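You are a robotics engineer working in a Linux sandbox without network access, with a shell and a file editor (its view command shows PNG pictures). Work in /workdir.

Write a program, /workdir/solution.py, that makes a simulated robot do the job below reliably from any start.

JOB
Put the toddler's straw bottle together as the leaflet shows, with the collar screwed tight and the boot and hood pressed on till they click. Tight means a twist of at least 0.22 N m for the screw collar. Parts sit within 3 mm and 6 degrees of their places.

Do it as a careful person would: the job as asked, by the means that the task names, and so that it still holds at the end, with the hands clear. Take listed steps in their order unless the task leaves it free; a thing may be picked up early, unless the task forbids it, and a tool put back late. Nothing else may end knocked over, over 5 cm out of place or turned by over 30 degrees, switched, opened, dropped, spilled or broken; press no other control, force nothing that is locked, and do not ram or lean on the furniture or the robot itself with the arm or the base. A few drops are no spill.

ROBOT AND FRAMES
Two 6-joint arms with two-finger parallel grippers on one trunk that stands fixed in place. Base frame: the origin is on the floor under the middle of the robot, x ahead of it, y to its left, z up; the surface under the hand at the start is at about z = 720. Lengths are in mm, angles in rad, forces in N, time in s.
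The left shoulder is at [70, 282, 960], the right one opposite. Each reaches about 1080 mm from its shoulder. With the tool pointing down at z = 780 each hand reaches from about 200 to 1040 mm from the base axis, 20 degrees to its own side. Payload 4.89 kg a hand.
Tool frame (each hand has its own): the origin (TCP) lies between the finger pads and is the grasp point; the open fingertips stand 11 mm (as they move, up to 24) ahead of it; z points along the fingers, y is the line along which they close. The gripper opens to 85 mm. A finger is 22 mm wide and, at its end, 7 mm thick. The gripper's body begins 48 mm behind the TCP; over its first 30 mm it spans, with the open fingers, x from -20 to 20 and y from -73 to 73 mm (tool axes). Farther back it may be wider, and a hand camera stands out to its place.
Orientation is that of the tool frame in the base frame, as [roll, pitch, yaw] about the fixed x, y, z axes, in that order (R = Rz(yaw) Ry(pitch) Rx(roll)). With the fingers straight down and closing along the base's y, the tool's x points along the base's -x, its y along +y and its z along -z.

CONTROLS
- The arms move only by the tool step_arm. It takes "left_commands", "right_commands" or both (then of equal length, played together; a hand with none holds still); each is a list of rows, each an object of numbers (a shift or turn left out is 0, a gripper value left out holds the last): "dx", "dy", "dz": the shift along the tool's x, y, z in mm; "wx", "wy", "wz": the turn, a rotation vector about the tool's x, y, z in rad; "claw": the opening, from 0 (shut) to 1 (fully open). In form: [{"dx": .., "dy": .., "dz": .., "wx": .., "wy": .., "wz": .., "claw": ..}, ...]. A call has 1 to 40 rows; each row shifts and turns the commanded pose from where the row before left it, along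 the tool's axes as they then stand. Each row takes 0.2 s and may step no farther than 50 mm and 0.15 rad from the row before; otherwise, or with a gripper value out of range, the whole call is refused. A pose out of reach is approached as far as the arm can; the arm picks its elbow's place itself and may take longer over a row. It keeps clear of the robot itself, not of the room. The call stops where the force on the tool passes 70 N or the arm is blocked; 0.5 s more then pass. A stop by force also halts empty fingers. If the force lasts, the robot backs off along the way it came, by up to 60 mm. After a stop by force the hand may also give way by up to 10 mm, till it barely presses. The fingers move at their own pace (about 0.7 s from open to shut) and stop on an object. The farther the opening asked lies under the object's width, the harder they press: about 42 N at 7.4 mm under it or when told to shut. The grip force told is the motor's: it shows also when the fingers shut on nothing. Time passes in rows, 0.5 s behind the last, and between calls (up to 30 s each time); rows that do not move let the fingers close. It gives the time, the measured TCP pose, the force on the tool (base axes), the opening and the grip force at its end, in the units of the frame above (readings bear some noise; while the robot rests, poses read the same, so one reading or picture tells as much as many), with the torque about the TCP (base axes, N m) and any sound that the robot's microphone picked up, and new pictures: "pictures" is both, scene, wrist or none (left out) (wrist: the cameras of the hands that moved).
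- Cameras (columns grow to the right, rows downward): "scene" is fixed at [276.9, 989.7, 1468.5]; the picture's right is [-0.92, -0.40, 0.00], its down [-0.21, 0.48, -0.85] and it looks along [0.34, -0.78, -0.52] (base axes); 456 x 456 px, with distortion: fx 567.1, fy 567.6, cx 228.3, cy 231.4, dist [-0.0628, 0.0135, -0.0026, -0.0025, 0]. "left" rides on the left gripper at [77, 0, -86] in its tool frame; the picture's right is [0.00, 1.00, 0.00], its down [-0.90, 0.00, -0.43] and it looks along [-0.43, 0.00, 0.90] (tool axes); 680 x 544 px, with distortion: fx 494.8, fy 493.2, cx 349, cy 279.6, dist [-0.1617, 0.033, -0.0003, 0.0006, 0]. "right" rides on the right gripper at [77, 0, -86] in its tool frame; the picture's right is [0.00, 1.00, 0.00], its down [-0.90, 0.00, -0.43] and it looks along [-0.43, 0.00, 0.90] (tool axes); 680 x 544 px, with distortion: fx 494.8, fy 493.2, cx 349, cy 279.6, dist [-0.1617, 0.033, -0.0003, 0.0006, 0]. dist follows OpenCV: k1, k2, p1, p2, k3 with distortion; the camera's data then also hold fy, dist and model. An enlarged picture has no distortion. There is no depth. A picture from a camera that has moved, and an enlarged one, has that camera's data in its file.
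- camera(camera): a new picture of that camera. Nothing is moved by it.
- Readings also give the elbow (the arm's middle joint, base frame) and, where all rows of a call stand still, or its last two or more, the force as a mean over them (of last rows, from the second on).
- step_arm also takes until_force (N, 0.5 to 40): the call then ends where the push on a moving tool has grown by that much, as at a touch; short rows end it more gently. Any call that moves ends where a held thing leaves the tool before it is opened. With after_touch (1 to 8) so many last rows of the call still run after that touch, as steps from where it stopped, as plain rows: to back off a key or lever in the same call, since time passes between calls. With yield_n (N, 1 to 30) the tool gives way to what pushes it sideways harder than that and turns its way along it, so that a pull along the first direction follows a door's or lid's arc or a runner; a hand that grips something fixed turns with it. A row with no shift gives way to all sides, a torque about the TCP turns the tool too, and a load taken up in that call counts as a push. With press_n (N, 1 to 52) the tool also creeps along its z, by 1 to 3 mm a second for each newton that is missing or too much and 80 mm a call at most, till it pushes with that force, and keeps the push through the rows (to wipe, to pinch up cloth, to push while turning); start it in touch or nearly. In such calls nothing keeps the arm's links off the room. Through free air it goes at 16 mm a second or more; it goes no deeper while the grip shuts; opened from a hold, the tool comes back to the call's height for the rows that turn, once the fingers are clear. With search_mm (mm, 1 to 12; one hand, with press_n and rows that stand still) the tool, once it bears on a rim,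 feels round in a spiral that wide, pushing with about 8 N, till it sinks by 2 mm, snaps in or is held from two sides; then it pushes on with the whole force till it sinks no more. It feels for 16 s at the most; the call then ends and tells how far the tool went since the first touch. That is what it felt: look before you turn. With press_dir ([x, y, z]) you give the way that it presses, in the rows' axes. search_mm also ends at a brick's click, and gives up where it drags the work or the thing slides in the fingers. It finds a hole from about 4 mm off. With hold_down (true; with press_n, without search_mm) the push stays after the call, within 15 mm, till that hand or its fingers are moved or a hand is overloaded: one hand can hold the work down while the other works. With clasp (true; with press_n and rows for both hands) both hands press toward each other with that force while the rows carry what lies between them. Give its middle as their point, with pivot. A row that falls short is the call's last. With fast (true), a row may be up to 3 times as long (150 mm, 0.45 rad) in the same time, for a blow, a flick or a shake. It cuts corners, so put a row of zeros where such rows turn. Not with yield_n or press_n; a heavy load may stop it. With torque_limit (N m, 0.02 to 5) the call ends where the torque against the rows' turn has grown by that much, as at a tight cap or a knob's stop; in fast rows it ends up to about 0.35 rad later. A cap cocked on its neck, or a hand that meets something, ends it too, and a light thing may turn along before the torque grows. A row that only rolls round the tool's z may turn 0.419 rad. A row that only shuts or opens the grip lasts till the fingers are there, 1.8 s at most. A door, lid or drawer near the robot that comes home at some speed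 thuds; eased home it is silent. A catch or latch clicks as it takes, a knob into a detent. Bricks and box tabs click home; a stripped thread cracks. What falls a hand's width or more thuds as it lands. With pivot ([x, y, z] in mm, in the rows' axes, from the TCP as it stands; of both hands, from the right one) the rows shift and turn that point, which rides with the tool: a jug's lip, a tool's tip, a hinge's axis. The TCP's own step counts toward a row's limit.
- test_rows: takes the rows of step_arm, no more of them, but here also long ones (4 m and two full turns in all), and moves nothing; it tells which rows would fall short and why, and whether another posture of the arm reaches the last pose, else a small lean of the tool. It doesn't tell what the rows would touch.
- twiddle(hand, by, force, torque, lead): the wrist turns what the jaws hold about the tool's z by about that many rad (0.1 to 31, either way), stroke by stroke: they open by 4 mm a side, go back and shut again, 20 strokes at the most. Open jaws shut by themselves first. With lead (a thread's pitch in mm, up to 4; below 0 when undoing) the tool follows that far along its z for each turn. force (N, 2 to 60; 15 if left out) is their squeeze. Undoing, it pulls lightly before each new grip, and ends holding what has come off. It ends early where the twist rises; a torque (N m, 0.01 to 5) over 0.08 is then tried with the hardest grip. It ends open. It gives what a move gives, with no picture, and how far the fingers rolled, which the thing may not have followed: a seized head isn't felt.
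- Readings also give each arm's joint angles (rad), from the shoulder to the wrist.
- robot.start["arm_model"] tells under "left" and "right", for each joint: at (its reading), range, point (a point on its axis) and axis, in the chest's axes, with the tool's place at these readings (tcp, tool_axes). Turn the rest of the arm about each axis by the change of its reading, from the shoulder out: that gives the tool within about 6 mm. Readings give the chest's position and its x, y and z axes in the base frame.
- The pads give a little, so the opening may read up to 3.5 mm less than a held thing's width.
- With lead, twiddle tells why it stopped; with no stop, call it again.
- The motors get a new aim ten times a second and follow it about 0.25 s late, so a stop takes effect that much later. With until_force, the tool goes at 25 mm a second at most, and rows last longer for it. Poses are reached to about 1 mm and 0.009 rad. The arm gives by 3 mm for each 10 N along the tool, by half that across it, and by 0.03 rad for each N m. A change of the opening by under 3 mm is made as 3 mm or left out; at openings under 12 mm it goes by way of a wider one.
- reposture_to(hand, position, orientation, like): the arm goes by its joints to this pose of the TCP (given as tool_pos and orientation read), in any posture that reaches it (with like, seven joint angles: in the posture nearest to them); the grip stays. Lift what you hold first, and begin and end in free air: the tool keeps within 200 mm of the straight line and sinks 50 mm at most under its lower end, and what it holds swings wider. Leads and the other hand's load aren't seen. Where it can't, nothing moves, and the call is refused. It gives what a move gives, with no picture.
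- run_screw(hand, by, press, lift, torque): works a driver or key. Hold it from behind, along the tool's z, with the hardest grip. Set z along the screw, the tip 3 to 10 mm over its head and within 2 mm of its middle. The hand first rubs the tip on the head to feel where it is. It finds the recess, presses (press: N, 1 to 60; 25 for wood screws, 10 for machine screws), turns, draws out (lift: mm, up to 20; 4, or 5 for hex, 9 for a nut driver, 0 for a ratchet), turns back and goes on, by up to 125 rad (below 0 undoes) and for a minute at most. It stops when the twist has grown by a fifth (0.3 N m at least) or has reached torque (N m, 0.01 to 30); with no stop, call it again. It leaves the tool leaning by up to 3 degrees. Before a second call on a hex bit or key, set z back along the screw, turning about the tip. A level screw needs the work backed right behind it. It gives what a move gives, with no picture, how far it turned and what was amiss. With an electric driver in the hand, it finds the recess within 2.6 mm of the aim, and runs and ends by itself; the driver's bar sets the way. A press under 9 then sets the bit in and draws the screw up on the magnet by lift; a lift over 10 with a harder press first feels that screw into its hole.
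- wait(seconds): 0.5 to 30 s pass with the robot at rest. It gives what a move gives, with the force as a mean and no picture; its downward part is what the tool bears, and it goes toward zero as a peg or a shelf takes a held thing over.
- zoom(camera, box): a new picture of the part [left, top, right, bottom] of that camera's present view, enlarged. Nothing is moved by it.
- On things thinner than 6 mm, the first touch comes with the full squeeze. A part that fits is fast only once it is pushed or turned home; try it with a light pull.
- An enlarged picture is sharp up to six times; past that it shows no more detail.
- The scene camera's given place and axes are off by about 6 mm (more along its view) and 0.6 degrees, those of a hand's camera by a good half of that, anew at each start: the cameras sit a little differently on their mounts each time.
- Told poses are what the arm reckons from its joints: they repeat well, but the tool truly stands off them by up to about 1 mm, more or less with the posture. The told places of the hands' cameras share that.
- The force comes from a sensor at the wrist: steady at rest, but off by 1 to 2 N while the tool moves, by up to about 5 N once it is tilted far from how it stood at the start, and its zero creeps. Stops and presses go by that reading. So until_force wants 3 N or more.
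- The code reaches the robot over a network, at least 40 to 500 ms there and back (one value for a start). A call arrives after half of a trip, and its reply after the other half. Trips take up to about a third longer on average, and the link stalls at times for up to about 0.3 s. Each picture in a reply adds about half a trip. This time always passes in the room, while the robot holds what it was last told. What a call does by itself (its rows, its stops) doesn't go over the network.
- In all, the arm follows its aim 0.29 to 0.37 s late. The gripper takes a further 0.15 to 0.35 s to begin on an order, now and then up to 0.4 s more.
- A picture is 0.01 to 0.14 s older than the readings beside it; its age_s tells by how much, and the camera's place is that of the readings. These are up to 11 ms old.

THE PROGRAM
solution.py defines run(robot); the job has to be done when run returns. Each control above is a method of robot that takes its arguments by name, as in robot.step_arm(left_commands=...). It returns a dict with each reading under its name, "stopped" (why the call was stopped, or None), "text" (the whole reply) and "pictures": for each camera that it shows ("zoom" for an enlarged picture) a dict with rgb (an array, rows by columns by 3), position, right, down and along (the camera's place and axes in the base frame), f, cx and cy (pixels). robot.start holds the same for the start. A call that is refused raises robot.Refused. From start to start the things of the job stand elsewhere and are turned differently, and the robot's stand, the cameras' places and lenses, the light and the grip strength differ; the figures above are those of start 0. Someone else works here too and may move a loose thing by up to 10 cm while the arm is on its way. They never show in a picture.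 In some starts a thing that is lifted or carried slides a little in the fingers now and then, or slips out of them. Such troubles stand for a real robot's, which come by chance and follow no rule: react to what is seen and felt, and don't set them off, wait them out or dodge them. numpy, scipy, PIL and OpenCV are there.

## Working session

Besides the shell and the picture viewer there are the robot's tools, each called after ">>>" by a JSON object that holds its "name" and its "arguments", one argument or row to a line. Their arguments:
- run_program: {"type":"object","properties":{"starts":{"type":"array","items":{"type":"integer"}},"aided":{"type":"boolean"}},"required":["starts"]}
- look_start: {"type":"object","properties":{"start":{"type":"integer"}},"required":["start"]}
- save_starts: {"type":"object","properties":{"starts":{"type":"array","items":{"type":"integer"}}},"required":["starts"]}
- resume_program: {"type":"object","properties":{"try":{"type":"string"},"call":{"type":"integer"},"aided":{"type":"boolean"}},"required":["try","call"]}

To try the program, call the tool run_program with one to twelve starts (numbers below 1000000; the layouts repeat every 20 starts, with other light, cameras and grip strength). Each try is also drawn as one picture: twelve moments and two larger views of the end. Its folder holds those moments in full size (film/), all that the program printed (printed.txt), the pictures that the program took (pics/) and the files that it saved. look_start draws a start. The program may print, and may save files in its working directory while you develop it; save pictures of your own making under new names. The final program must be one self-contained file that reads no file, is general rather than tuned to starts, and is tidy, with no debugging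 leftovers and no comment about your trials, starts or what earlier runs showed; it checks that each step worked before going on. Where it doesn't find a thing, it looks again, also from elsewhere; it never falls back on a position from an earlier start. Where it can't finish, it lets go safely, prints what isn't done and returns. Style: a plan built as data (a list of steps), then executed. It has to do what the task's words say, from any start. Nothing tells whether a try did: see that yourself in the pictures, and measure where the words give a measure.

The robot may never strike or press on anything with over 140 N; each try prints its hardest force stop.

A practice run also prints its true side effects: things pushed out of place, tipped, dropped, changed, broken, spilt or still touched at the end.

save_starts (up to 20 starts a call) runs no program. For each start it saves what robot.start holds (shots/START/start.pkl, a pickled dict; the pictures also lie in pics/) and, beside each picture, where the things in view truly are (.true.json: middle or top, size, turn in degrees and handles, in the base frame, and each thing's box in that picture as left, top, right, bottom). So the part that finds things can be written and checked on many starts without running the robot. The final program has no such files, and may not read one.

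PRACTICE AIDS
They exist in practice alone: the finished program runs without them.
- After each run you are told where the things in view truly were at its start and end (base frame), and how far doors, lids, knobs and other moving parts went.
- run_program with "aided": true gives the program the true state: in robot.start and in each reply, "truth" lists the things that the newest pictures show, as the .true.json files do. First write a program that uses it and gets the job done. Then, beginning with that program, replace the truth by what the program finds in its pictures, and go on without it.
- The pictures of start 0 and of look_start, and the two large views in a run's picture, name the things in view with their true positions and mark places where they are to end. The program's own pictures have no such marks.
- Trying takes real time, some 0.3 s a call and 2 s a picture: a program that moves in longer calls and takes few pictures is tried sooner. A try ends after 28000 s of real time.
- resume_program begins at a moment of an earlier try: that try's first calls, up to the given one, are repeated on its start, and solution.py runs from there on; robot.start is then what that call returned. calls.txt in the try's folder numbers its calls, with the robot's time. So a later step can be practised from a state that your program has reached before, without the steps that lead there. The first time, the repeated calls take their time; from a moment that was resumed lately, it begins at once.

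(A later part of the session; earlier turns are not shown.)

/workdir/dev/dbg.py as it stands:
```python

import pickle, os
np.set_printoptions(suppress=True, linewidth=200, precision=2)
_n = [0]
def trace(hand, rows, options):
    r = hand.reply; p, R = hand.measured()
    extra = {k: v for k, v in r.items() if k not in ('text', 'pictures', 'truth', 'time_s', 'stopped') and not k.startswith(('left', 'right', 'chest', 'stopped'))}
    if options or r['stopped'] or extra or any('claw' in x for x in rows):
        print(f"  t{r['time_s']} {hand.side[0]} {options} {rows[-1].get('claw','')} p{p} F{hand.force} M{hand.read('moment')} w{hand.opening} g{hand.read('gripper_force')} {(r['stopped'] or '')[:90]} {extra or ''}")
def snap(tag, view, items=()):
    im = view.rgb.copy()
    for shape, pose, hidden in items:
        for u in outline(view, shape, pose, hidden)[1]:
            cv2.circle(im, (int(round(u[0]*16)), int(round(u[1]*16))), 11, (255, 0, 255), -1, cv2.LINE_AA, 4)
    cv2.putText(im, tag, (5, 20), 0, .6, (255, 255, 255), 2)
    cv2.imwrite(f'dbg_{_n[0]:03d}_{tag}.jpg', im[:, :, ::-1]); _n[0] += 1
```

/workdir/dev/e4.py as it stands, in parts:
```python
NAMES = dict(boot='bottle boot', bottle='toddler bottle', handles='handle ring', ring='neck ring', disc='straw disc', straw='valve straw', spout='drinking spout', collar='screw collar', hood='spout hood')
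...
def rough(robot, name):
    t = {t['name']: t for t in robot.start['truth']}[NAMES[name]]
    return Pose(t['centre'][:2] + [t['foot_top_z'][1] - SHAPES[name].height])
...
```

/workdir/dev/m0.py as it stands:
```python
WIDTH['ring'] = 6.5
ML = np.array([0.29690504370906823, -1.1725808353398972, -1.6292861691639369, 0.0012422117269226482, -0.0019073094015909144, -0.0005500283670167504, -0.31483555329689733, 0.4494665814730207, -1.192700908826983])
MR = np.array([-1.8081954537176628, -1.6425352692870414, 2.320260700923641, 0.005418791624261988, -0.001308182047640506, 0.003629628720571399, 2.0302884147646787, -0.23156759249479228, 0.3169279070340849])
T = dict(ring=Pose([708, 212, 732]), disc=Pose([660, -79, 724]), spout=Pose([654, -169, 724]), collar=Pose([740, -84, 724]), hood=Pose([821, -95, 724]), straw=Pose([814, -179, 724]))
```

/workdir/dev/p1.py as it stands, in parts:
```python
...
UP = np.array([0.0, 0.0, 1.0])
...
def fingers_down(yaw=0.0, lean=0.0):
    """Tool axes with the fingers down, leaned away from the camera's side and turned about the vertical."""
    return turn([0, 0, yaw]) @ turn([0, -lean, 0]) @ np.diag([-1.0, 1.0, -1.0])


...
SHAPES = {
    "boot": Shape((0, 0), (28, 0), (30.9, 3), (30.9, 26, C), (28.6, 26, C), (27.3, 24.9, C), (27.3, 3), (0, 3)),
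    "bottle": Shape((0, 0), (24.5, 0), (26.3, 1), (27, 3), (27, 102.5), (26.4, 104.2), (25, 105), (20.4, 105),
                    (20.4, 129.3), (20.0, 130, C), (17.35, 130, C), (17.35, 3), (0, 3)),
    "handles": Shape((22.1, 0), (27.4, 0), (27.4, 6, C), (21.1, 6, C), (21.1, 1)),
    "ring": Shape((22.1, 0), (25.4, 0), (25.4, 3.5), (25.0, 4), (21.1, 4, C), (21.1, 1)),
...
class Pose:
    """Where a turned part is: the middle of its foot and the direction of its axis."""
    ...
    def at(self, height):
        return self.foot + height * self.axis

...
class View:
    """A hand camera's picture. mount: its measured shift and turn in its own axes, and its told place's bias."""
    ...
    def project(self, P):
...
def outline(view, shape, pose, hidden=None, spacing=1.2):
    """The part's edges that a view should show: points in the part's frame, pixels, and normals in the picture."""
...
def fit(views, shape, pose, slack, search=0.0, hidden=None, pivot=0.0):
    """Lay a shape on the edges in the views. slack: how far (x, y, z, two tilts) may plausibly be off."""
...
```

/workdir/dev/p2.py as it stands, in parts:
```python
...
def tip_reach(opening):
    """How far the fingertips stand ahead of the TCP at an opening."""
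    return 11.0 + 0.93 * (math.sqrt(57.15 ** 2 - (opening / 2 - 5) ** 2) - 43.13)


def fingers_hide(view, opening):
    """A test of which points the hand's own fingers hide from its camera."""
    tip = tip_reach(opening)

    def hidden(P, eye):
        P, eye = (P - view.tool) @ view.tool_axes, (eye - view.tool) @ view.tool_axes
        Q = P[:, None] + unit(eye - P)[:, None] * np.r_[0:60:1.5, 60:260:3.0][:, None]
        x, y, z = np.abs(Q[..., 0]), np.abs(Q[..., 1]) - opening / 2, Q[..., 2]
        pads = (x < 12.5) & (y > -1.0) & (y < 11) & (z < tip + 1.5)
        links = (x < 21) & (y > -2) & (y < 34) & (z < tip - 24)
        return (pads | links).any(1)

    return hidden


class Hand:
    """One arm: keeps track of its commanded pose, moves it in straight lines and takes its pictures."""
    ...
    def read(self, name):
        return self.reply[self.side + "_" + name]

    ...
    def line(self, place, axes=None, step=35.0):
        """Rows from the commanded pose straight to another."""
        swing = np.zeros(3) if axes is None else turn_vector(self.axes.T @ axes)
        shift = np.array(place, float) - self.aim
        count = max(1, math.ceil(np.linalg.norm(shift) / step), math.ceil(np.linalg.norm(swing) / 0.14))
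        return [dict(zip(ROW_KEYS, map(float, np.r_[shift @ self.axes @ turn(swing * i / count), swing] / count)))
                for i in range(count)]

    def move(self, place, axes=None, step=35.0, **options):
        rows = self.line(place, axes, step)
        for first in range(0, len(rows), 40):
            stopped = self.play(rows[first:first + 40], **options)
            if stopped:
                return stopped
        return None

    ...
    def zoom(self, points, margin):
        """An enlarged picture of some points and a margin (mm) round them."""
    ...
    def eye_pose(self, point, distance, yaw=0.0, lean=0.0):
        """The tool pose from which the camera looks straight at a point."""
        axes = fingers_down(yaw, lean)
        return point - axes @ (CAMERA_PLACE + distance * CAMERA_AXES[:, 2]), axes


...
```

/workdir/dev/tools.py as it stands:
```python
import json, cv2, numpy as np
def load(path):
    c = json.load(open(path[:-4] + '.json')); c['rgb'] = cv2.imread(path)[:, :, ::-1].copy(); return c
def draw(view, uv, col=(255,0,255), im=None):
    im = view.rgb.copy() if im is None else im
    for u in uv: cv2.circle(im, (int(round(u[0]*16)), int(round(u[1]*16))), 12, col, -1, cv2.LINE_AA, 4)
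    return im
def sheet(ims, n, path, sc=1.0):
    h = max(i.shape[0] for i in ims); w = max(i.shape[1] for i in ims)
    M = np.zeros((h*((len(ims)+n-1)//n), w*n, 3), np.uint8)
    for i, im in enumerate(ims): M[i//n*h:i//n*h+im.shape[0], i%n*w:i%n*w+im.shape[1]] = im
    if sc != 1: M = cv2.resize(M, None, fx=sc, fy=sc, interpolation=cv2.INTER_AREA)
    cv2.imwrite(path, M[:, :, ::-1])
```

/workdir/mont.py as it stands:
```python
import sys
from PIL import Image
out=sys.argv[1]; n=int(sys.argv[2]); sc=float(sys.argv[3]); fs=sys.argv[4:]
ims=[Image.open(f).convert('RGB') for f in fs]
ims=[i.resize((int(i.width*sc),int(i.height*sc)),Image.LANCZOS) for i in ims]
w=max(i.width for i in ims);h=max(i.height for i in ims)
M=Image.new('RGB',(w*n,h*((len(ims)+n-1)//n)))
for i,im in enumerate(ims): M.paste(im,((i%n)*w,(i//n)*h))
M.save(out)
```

>>> {"name": "resume_program", "arguments": {
  "try": "009_start0",
  "call": 105,
  "aided": true
}}

```text
start 0: the program ran to its end; ended at 428 s after 167 calls; force stops 0; side effects: none; picture: runs/011_start0/film.png
truly, at the start (base frame, mm): bottle boot middle [654.0, 79.0, 733.0], turned 163.0 degrees; handle ring middle [830.0, 258.0, 760.0], turned -85.0 degrees; neck ring middle [708.0, 212.0, 734.0], turned 5.0 degrees; straw disc middle [660.0, -79.0, 736.0], turned -4.0 degrees; valve straw middle [814.0, -179.0, 795.0], turned -4.0 degrees; drinking spout middle [654.0, -169.0, 745.0], turned -4.0 degrees; toddler bottle middle [700.0, 307.0, 789.0], turned -85.0 degrees; screw collar middle [740.0, -84.0, 740.0], turned -4.0 degrees; spout hood middle [821.0, -95.0, 745.0], turned -4.0 degrees; lid parts tray middle [737.0, -129.0, 742.0], turned -94.0 degrees; straw bottle tray middle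 [764.0, 262.0, 756.0], turned -85.0 degrees
truly, at the end (base frame, mm): bottle boot middle [654.0, 79.0, 733.0], turned 164.0 degrees; handle ring middle [655.0, 79.0, 803.0], turned -105.0 degrees; neck ring middle [711.0, 211.0, 734.0], turned 4.0 degrees; straw disc middle [660.0, -79.0, 736.0], turned -4.0 degrees; valve straw middle [814.0, -179.0, 795.0], turned -4.0 degrees; drinking spout middle [654.0, -169.0, 745.0], turned -4.0 degrees; toddler bottle middle [654.0, 79.0, 790.0], turned -101.0 degrees; screw collar middle [740.0, -84.0, 740.0], turned -4.0 degrees; spout hood middle [821.0, -95.0, 745.0], turned -4.0 degrees; straw bottle tray middle [764.0, 262.0, 756.0], turned -85.0 degrees; lid parts tray middle [737.0, -129.0, 742.0], turned -94.0 degrees; straw bottle leaflet middle [1010.0, 50.0, 853.0], turned -90.0 degrees
1764706 p[689.9 209.9 758. ] F[ 0.4 -0.9  0.9] M[0.13, 0.07, 0.0] w16.1 g0.0  
===== 2 5
  t366.5 l {} 0.8235294117647058 p[689.6 210.1 788.2] F[ 0.1 -0.4  0.2] M[0.06, 0.02, -0.04] w70.7 g0.0  
see ring [712.16 211.75 732.81] d [0.63 0.53 0.01] axis [-0.07  0.39] sup 0.88
  t370.4 l {} 0.18823529411764706 p[711.5 210.6 813.1] F[-0.2  0.   0.4] M[0.0, -0.03, -0.03] w16.1 g0.1  
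  t375.8 l {'until_force': 3}  p[689.8 209.4 756.1] F[-1.1 -0.2  1.3] M[0.03, -0.14, -0.01] w16.1 g0.1 stopped in row 8 (left hand): the force on the tool changed by as much as was asked; the c 
  t378.7 l {} 0.058823529411764705 p[689.9 209.5 758.1] F[-0.4 -0.1  1. ] M[0.02, -0.04, -0.03] w3.9 g0.1  
held ring [714.54 213.   796.  ] d [2.38 1.25 3.19] axis [1.18 3.22] sup 0.23
   held [ -0.93 -25.    22.13] [-6.26 -1.03] tool-aim [-0.07  0.42  0.04]
held ring [714.46 213.41 795.81] d [2.3  1.66 3.  ] axis [-6.09 -4.51] sup 0.25
   held [ -1.26 -24.75  22.42] [0.8  6.97] tool-aim [0.13 0.52 0.14]
  t393.6 l {'until_force': 3}  p[690.5 209.4 756. ] F[ 0.2 -1.   1.5] M[0.13, 0.05, 0.0] w3.9 g0.0 stopped in row 9 (left hand): the force on the tool changed by as much as was asked; the c 
  t395.2 l {} 0.18823529411764706 p[690.6 209.4 756. ] F[-0.1 -0.8  0.9] M[0.12, -0.01, 0.0] w16.1 g0.1  
===== 0 5
  t398.5 l {} 0.8235294117647058 p[689.9 209.6 786.2] F[ 0.  -0.5 -0.1] M[0.07, 0.01, -0.03] w70.7 g0.2  
see ring [710.47 210.89 732.7 ] d [-1.69 -0.86 -0.1 ] axis [-0.06  0.02] sup 0.92
  t402.7 l {} 0.18823529411764706 p[711.8 211.7 814. ] F[-0.3 -0.5  0.7] M[0.07, -0.02, -0.03] w15.6 g0.0  
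  t408.1 l {'until_force': 3}  p[689.1 209.2 756.2] F[ 0.4 -0.8  1.4] M[0.11, 0.06, 0.0] w15.6 g0.0 stopped in row 8 (left hand): the force on the tool changed by as much as was asked; the c 
  t409.8 l {} 0.058823529411764705 p[689.  209.2 756.3] F[ 0.2 -0.8  1.1] M[0.11, 0.05, 0.01] w6.5 g3.6  
held ring [711.43 211.78 792.49] d [ 0.96  0.89 -0.21] axis [ -3.03 -46.34] sup 0.82
   held [ -0.38 -22.79  23.65] [42.65  7.26] tool-aim [-0.33  0.14 -0.06]
held ring [711.3  211.56 791.99] d [ 0.83  0.67 -0.71] axis [ -3.23 -47.27] sup 0.83
   held [ -0.36 -22.78  23.65] [43.5   7.77] tool-aim [-0.45 -0.06 -0.55]
  t424.5 l {'until_force': 3}  p[688.8 209.1 756.2] F[ 0.1 -0.2  1.9] M[0.04, 0.03, 0.0] w6.5 g4.4 stopped in row 9 (left hand): the force on the tool changed by as much as was asked; the c 
  t426.2 l {} 0.18823529411764706 p[688.8 209.1 756.2] F[ 0.3 -0.8  1.5] M[0.11, 0.05, 0.0] w16.1 g0.0
```

```bash
cd /workdir/runs/011_start0 && grep -v -e '0.82352' -e '0.18823' printed.txt | cut -c1-170; python3 /workdir/mont.py /tmp/m.png 4 0.45 $(ls dbg_*held* | head -12)
```

```text
===== 0 5
see ring [708.72 212.04 732.82] d [0.72 0.04 0.02] axis [-0.1   0.24] sup 0.91
  t188.6 l {'until_force': 3}  p[687.1 209.5 756.1] F[-0.1  0.1  1.8] M[-0.02, 0.0, 0.0] w16.4 g0.0 stopped in row 7 (left hand): the force on the tool changed by as much
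  t190.4 l {} 0.058823529411764705 p[687.1 209.5 756. ] F[0.  0.  1.1] M[0.01, 0.01, 0.0] w6.5 g5.0  
held ring [709.53 212.15 792.94] d [0.81 0.11 0.12] axis [-27.65 -43.85] sup 0.81
   held [ -0.33 -22.86  23.12] [36.46 36.02] tool-aim [-0.19  0.24  0.07]
held ring [709.58 212.   793.08] d [ 0.86 -0.04  0.26] axis [-30.07 -42.98] sup 0.79
   held [ -0.3  -22.84  23.12] [35.85 35.11] tool-aim [-0.21  0.13  0.13]
  t205.2 l {'until_force': 3}  p[687.2 209.5 755.7] F[-0.8 -0.4  0.9] M[0.04, -0.12, -0.01] w6.5 g5.7 stopped in row 9 (left hand): the force on the tool changed by as mu
===== 0 0
see ring [709.59 211.41 732.9 ] d [ 0.87 -0.63  0.1 ] axis [-0.17 -0.12] sup 0.93
  t219.3 l {'until_force': 3}  p[687.7 209.6 756. ] F[-0.7 -0.5  1.4] M[0.06, -0.1, 0.0] w16.1 g0.1 stopped in row 8 (left hand): the force on the tool changed by as much
  t221.1 l {} 0.0 p[687.7 209.6 756.2] F[-0.1 -0.6  1.1] M[0.06, 0.04, -0.02] w6.5 g40.5  
held ring [709.96 212.3  792.31] d [ 0.37  0.89 -0.59] axis [ -4.11 -48.3 ] sup 0.8
   held [ -0.53 -22.82  23.67] [43.75  9.3 ] tool-aim [-0.4  0.1  0. ]
held ring [709.97 212.5  792.74] d [ 0.38  1.09 -0.16] axis [ -3.62 -48.51] sup 0.81
   held [ -0.54 -22.82  23.63] [44.13  8.72] tool-aim [-0.39  0.29  0.39]
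  t235.8 l {'until_force': 3}  p[687.6 209.6 756. ] F[-0.3 -0.8  1.3] M[0.13, -0.06, -0.01] w6.5 g41.3 stopped in row 9 (left hand): the force on the tool changed by as m
===== 1.2 5
see ring [710.08 211.77 732.82] d [0.49 0.36 0.02] axis [-0.19  0.17] sup 0.91
  t250.1 l {'until_force': 3}  p[688.1 210.2 756. ] F[-0.5 -1.2  1.9] M[0.15, -0.04, -0.01] w16.1 g0.1 stopped in row 8 (left hand): the force on the tool changed by as m
  t253.2 l {} 0.058823529411764705 p[688.2 210.2 757.3] F[-0.5 -0.3  1.1] M[0.04, -0.05, -0.01] w6.5 g38.4  
held ring [710.66 212.6  792.79] d [ 0.58  0.84 -0.03] axis [ -4.58 -44.06] sup 0.82
   held [ -0.05 -22.87  24.68] [39.74  9.2 ] tool-aim [-0.19  0.27  0.28]
held ring [710.36 211.97 792.08] d [ 0.28  0.21 -0.74] axis [  0.9  -43.08] sup 0.81
   held [ -0.02 -22.87  24.78] [39.24  3.8 ] tool-aim [-0.49 -0.33 -0.32]
  t267.9 l {'until_force': 3}  p[688.2 209.7 757.5] F[-0.3 -0.1  1. ] M[0.03, -0.07, 0.0] w6.5 g37.9 stopped in row 9 (left hand): the force on the tool changed by as muc
===== 0 5
see ring [711.06 211.36 732.93] d [ 0.98 -0.41  0.13] axis [-0.02 -0.03] sup 0.93
  t282.4 l {'until_force': 3}  p[688.8 209.5 756. ] F[-0.4 -0.5  2. ] M[0.07, -0.01, -0.01] w15.6 g0.0 stopped in row 8 (left hand): the force on the tool changed by as m
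  t284.2 l {} 0.058823529411764705 p[688.9 209.5 756.1] F[-0.2 -0.6  1.1] M[0.08, 0.0, 0.0] w6.5 g40.3  
held ring [711.58 212.34 792.82] d [ 0.52  0.98 -0.11] axis [ -3.34 -42.28] sup 0.81
   held [ -0.48 -22.83  23.56] [37.87  7.89] tool-aim [0.11 0.29 0.4 ]
held ring [711.87 212.46 792.04] d [ 0.82  1.1  -0.89] axis [ -2.91 -42.99] sup 0.82
   held [ -0.49 -22.83  23.54] [38.57  7.64] tool-aim [ 0.41  0.4  -0.4 ]
  t299.0 l {'until_force': 3}  p[689.4 209.8 756.2] F[-0.3 -0.3  1.8] M[0.05, -0.03, 0.0] w6.5 g39.7 stopped in row 9 (left hand): the force on the tool changed by as muc
===== 0 0
see ring [711.82 211.83 732.98] d [0.77 0.47 0.18] axis [ 0.02 -0.56] sup 0.94
  t313.8 l {'until_force': 3}  p[689.6 209.9 756.1] F[ 0.2 -0.3  1.6] M[0.05, 0.05, -0.01] w16.1 g0.1 stopped in row 8 (left hand): the force on the tool changed by as mu
  t315.4 l {} 0.0 p[689.6 209.9 756.2] F[-0.1 -0.2  1.3] M[0.04, -0.01, 0.0] w6.5 g41.1  
held ring [711.95 212.44 792.35] d [ 0.13  0.61 -0.63] axis [ -4.43 -46.12] sup 0.8
   held [ -0.3  -22.8   23.61] [41.87  9.33] tool-aim [-0.3   0.17 -0.12]
held ring [711.88 212.63 792.17] d [ 0.06  0.8  -0.8 ] axis [ -5.34 -45.99] sup 0.8
   held [ -0.3  -22.8   23.59] [41.7  10.09] tool-aim [-0.39  0.37 -0.32]
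  t330.1 l {'until_force': 3}  p[689.3 209.4 756.2] F[-0.3 -0.7  1.5] M[0.1, -0.03, -0.01] w6.5 g40.3 stopped in row 8 (left hand): the force on the tool changed by as mu
===== 1.2 0
see ring [711.53 211.22 732.71] d [-0.3  -0.61 -0.09] axis [-0.1   0.08] sup 0.92
  t344.2 l {'until_force': 3}  p[689.6 209.5 756. ] F[0.1 0.  1.4] M[-0.02, 0.05, -0.01] w15.6 g0.2 stopped in row 7 (left hand): the force on the tool changed by as much
  t347.3 l {} 0.0 p[689.8 209.4 757.2] F[ 0.  -0.7  1. ] M[0.09, 0.0, -0.02] w6.5 g40.3  
held ring [712.21 212.2  792.9 ] d [0.68 0.98 0.19] axis [  0.34 -45.73] sup 0.84
   held [ -0.29 -22.83  24.74] [42.32  4.21] tool-aim [-0.09  0.33  0.44]
held ring [712.02 211.96 792.26] d [ 0.49  0.74 -0.44] axis [ 16.91 -39.19] sup 0.81
   held [ -0.25 -22.82  25.17] [ 37.25 -12.95] tool-aim [-0.28  0.13  0.24]
  t361.7 l {'until_force': 3}  p[689.9 209.8 758. ] F[ 0.1 -0.7  1.4] M[0.11, 0.01, 0.0] w6.5 g40.1 stopped in row 7 (left hand): the force on the tool changed by as much
===== 2 5
see ring [712.16 211.75 732.81] d [0.63 0.53 0.01] axis [-0.07  0.39] sup 0.88
  t375.8 l {'until_force': 3}  p[689.8 209.4 756.1] F[-1.1 -0.2  1.3] M[0.03, -0.14, -0.01] w16.1 g0.1 stopped in row 8 (left hand): the force on the tool changed by as m
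  t378.7 l {} 0.058823529411764705 p[689.9 209.5 758.1] F[-0.4 -0.1  1. ] M[0.02, -0.04, -0.03] w3.9 g0.1  
held ring [714.54 213.   796.  ] d [2.38 1.25 3.19] axis [1.18 3.22] sup 0.23
   held [ -0.93 -25.    22.13] [-6.26 -1.03] tool-aim [-0.07  0.42  0.04]
held ring [714.46 213.41 795.81] d [2.3  1.66 3.  ] axis [-6.09 -4.51] sup 0.25
   held [ -1.26 -24.75  22.42] [0.8  6.97] tool-aim [0.13 0.52 0.14]
  t393.6 l {'until_force': 3}  p[690.5 209.4 756. ] F[ 0.2 -1.   1.5] M[0.13, 0.05, 0.0] w3.9 g0.0 stopped in row 9 (left hand): the force on the tool changed by as much 
===== 0 5
see ring [710.47 210.89 732.7 ] d [-1.69 -0.86 -0.1 ] axis [-0.06  0.02] sup 0.92
  t408.1 l {'until_force': 3}  p[689.1 209.2 756.2] F[ 0.4 -0.8  1.4] M[0.11, 0.06, 0.0] w15.6 g0.0 stopped in row 8 (left hand): the force on the tool changed by as much
  t409.8 l {} 0.058823529411764705 p[689.  209.2 756.3] F[ 0.2 -0.8  1.1] M[0.11, 0.05, 0.01] w6.5 g3.6  
held ring [711.43 211.78 792.49] d [ 0.96  0.89 -0.21] axis [ -3.03 -46.34] sup 0.82
   held [ -0.38 -22.79  23.65] [42.65  7.26] tool-aim [-0.33  0.14 -0.06]
held ring [711.3  211.56 791.99] d [ 0.83  0.67 -0.71] axis [ -3.23 -47.27] sup 0.83
   held [ -0.36 -22.78  23.65] [43.5   7.77] tool-aim [-0.45 -0.06 -0.55]
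  t424.5 l {'until_force': 3}  p[688.8 209.1 756.2] F[ 0.1 -0.2  1.9] M[0.04, 0.03, 0.0] w6.5 g4.4 stopped in row 9 (left hand): the force on the tool changed by as much 
```

```bash
cd /workdir/runs/011_start0 && python3 /workdir/mont.py /tmp/m.png 2 1 dbg_003* dbg_004*
```

```text
(no output)
```

View /tmp/m.png

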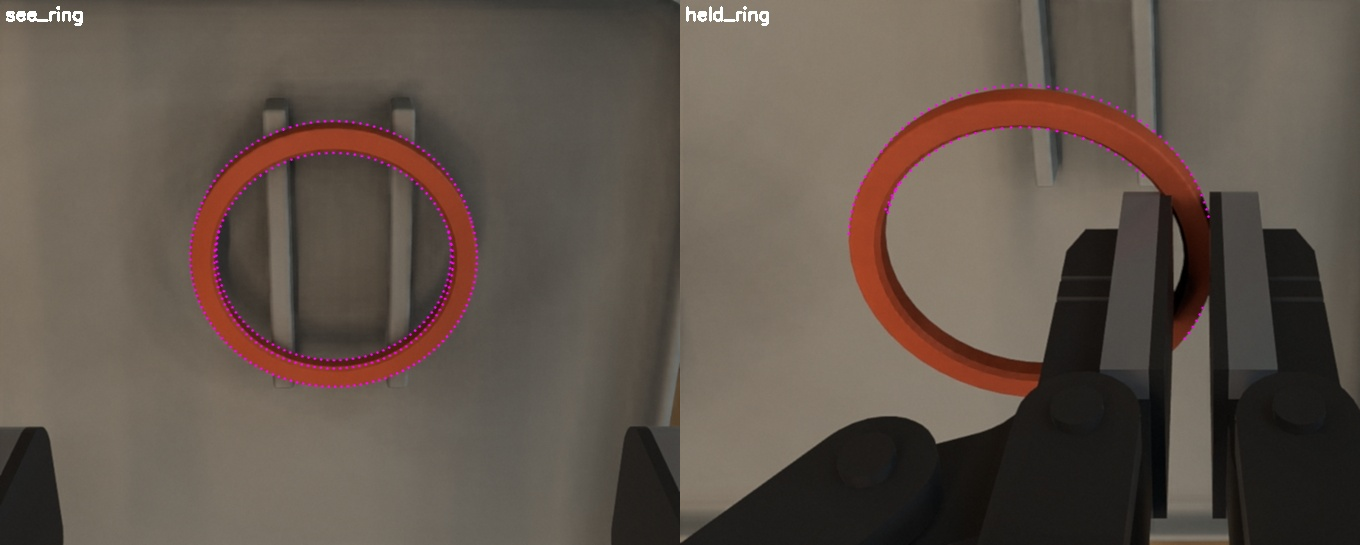

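```bash
cd /workdir && cat > dev/t4.py <<'EOF'
exec(open('dev/p1.py').read()); exec(open('dev/p2.py').read()); exec(open('dev/tools.py').read())
import pickle
def views(path):
    out = []
    for tag, name, d, foot, axis, w in pickle.load(open(path, 'rb')):
        v = View.__new__(View); v.__dict__.update(d); v.smooth = cv2.GaussianBlur(v.rgb.astype(np.float32), (0, 0), 0.9)
        out.append((tag, name, v, Pose(foot, axis), w))
    return out
EOF
cat > dev/t5.py <<'EOF'
exec(open('dev/t4.py').read())
import glob, itertools
D = views('runs/009_start0/data.pkl') + views('runs/010_start0/data.pkl')
def boxes(w):
    tip = tip_reach(w); h = w / 2
    return [(11, h, h + 7, tip - 37.5, tip), (7.5, h + 7, h + 13, tip - 45, tip - 12)]
ims = []
for tag, name, v, pose, w in D:
    if (tag, name) in [('held', 'bottle'), ('held', 'disc'), ('held', 'handles'), ('see', 'handles')] and not any(i[0] == (tag, name) for i in ims):
        im = np.clip(255 * (v.rgb / 255.) ** .5, 0, 255).astype(np.uint8).copy()
        for hx, y0, y1, z0, z1 in boxes(w):
            for s in (-1, 1):
                Cn = np.array(list(itertools.product((-hx, hx), (s * y0, s * y1), (z0, z1))))
                uv = v.project(Cn @ v.tool_axes.T + v.tool)
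                for i, j in itertools.combinations(range(8), 2):
                    if (Cn[i] != Cn[j]).sum() == 1: cv2.line(im, tuple(map(int, uv[i])), tuple(map(int, uv[j])), (255, 0, 255), 1)
        ims.append(((tag, name), im))
sheet([i[1] for i in ims], 2, '/tmp/m.png')
EOF
python3 dev/t5.py
```

```text
(no output)
```

View /tmp/m.png

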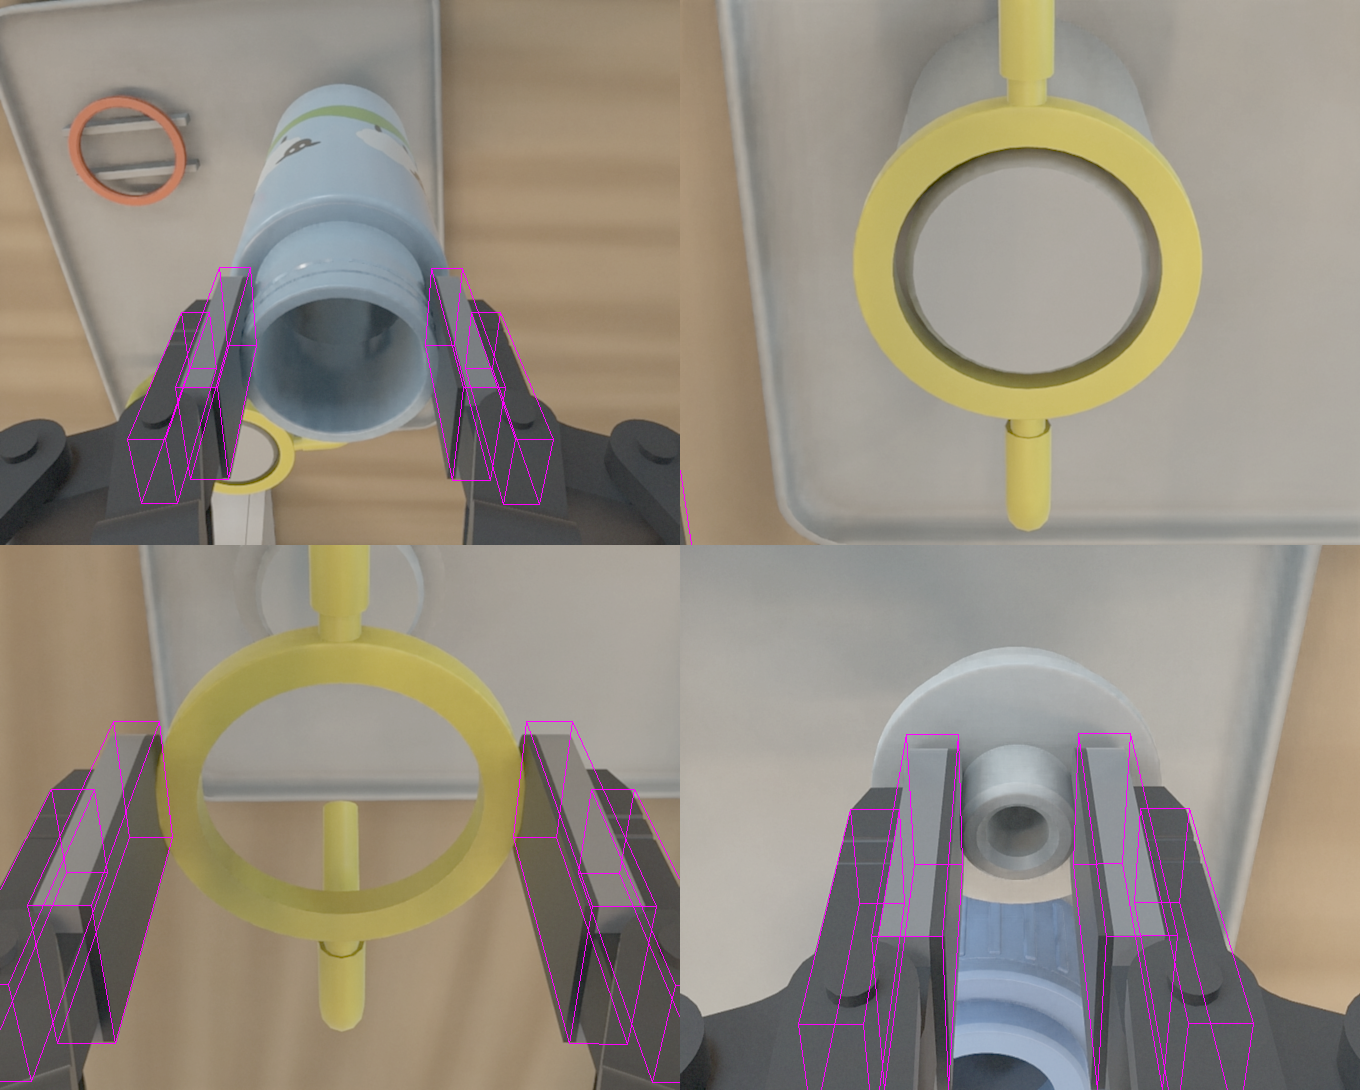

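```bash
cd /workdir && python3 - <<'EOF'
import re
s = open('dev/p2.py').read()
a = s.index("        pads = (x < 12.5)"); b = s.index("    return hidden\n")
s = s[:a] + """        pads = (x < 11.6) & (y < 7.6) & (z < tip)
        backs = (x < 8.2) & (y < 14) & (z < tip - 6)
        links = (x < 15) & (y < 19) & (z < tip - 35) | (x < 21) & (y < 60) & (z < tip - 44)
        return ((pads | backs | links) & (y > -0.6)).any(1)

""" + s[b:]
open('dev/p2.py','w').write(s)
import json,glob
S={}
for f in glob.glob('shots/*/pics/*.true.json'):
    d=json.load(open(f)); d = d if isinstance(d,list) else d.get('things',d)
    for t in d:
        if isinstance(t,dict): S.setdefault(t['name'],set()).add(tuple(t.get('size',())))
print(S)
EOF
cat > dev/r10.py <<'EOF'
def run(robot):
    L = Hand(robot, 'left'); R = Hand(robot, 'right'); L.mount = ML; R.mount = MR
    T = {n: rough(robot, n) for n in NAMES}; out = []
    R.move((520, -330, 1050))
    for hand, names, park in ((L, ['boot', 'bottle', 'ring', 'handles'], (450, 400, 1050)), (R, ['boot', 'disc', 'spout', 'collar', 'hood', 'straw'], (520, -300, 1050))):
        for name in names:
            shape = SHAPES[name]; lo = {'bottle': 60, 'straw': 100}.get(name, 0); mid = T[name].at((shape.height + lo) / 2)
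            for d, yaw, lean in [(290, 0, -.4), (290, 1.0, 0), (250, 0, 0), (300, -.7, .3), (320, 0, .62)]:
                hand.move(*hand.eye_pose(mid, d, yaw, lean))
                v = hand.zoom([T[name].at(lo), T[name].at(shape.height)], shape.radius + 6)
                out.append((hand.side, name, {k: x for k, x in v.__dict__.items() if k != 'smooth'}, T[name].foot, UP, hand.opening))
            hand.move(hand.aim + [0, 0, 70])
        hand.move(park, fingers_down())
    pickle.dump(out, open('data.pkl', 'wb'))
EOF
cat dev/p1.py dev/p2.py dev/dbg.py dev/e4.py dev/m0.py dev/r10.py > solution.py
```

```text
{'bottle boot': {(62.0, 62.0, 26.0)}, 'handle ring': {(121.0, 55.0, 64.0)}, 'neck ring': {(51.0, 51.0, 4.0)}, 'straw disc': {(41.0, 41.0, 25.0)}, 'valve straw': {(12.0, 12.0, 142.0)}, 'drinking spout': {(41.0, 41.0, 42.0)}, 'toddler bottle': {(54.0, 54.0, 130.0)}, 'screw collar': {(52.0, 52.0, 32.0)}, 'spout hood': {(47.0, 47.0, 43.0)}, 'lid parts tray': {(190.0, 250.0, 44.0)}, 'straw bottle tray': {(190.0, 250.0, 72.0)}, 'straw bottle leaflet': {(420.0, 193.0, 265.0)}}
```

>>> {"name": "run_program", "arguments": {
  "starts": [0],
  "aided": true
}}

```text
start 0: the program ran to its end; ended at 178 s after 113 calls; force stops 0; side effects: none; picture: runs/012_start0/film.png
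truly, at the start (base frame, mm): bottle boot middle [654.0, 79.0, 733.0], turned 163.0 degrees; handle ring middle [830.0, 258.0, 760.0], turned -85.0 degrees; neck ring middle [708.0, 212.0, 734.0], turned 5.0 degrees; straw disc middle [660.0, -79.0, 736.0], turned -4.0 degrees; valve straw middle [814.0, -179.0, 795.0], turned -4.0 degrees; drinking spout middle [654.0, -169.0, 745.0], turned -4.0 degrees; toddler bottle middle [700.0, 307.0, 789.0], turned -85.0 degrees; screw collar middle [740.0, -84.0, 740.0], turned -4.0 degrees; spout hood middle [821.0, -95.0, 745.0], turned -4.0 degrees; lid parts tray middle [737.0, -129.0, 742.0], turned -94.0 degrees; straw bottle tray middle [764.0, 262.0, 756.0], turned -85.0 degrees
truly, at the end (base frame, mm): bottle boot middle [654.0, 79.0, 733.0], turned 163.0 degrees; handle ring middle [830.0, 258.0, 760.0], turned -85.0 degrees; neck ring middle [708.0, 212.0, 734.0], turned 5.0 degrees; straw disc middle [660.0, -79.0, 736.0], turned -4.0 degrees; valve straw middle [814.0, -179.0, 795.0], turned -4.0 degrees; drinking spout middle [654.0, -169.0, 745.0], turned -4.0 degrees; toddler bottle middle [700.0, 307.0, 789.0], turned -85.0 degrees; screw collar middle [740.0, -84.0, 740.0], turned -4.0 degrees; spout hood middle [821.0, -95.0, 745.0], turned -4.0 degrees; lid parts tray middle [737.0, -129.0, 742.0], turned -94.0 degrees
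```

```bash
cd /workdir && cat > dev/t6.py <<'EOF'
exec(open('dev/t4.py').read())
import sys
D = views('runs/012_start0/data.pkl')
def ov(names, idx, path, sc=.5):
    ims = []
    for name in names:
        vs = [d for d in D if d[1] == name][-5:]
        for i in idx:
            side, _, v, pose, w = vs[i]
            f = fit([v], SHAPES[name], pose, [3, 3, 1, .002, .002] if name != 'straw' else [3, 3, 1, .02, .02], 3, fingers_hide(v, w), SHAPES[name].height * .8)
            im = np.clip(255 * (v.rgb / 255.) ** .7, 0, 255).astype(np.uint8).copy()
            ims.append(draw(v, outline(v, SHAPES[name], f.pose, spacing=2.0)[1], im=im)); print(name, i, f.pose.foot.round(2), round(f.support, 2))
    sheet(ims, len(idx), path, sc)
if __name__ == '__main__':
    ov(sys.argv[1].split(','), eval(sys.argv[2]), '/tmp/m.png', float(sys.argv[3]))
EOF
python3 dev/t6.py ring,bottle,disc "[0,4]" 0.9
```

```text
ring 0 [708.24 211.5  733.31] 0.95
ring 4 [708.44 211.87 732.76] 0.76
bottle 0 [699.92 306.08 723.77] 0.87
bottle 4 [699.53 306.72 724.3 ] 0.82
disc 0 [660.23 -79.51 722.79] 1.0
disc 4 [661.69 -79.01 724.36] 0.97
```

View /tmp/m.png

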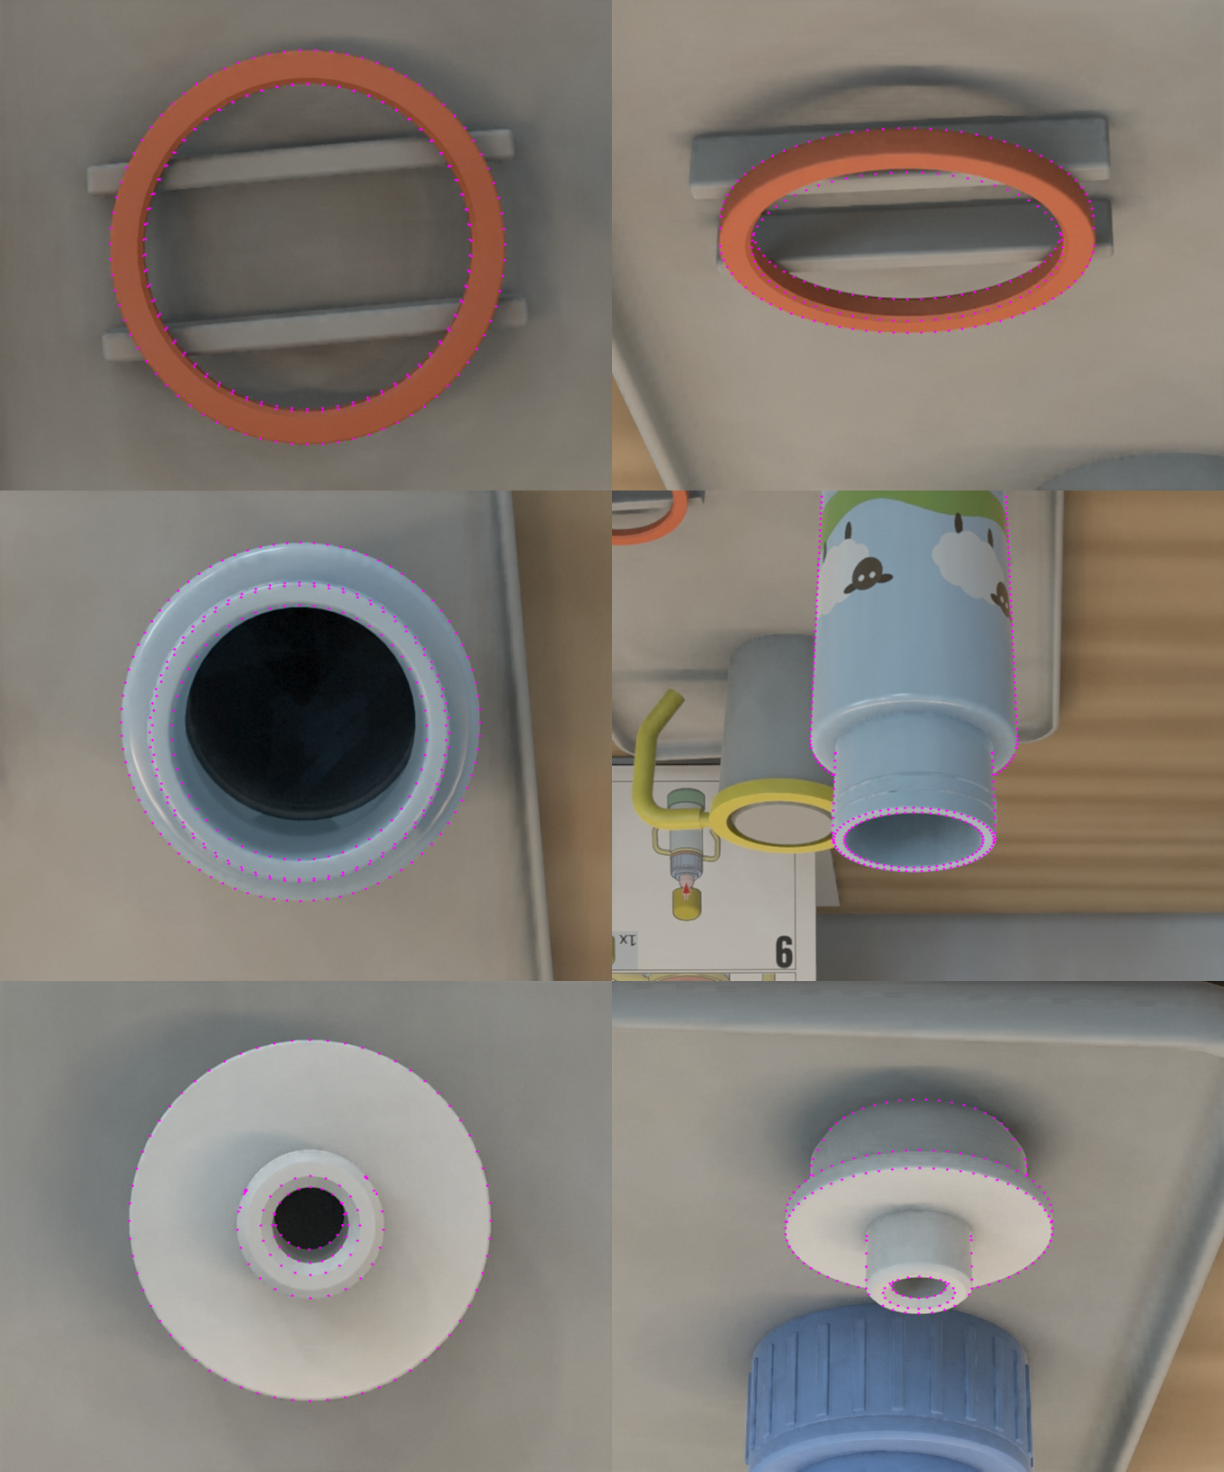

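```bash
cd /workdir && python3 dev/t6.py spout,collar,hood,straw "[0,2,4]" 0.62
```

```text
spout 0 [ 654.17 -169.32  722.56] 0.95
spout 2 [ 655.32 -169.19  723.21] 0.98
spout 4 [ 655.82 -168.81  723.98] 0.9
collar 0 [739.97 -84.77 725.16] 0.98
collar 2 [740.01 -84.44 725.75] 0.93
collar 4 [740.73 -84.25 724.77] 0.92
hood 0 [821.26 -94.69 723.81] 1.0
hood 2 [821.66 -94.78 724.25] 0.99
hood 4 [823.44 -94.44 724.06] 0.86
straw 0 [ 813.96 -179.56  724.08] 0.89
straw 2 [ 813.92 -179.75  724.43] 0.94
straw 4 [ 815.26 -179.15  724.92] 0.95
```

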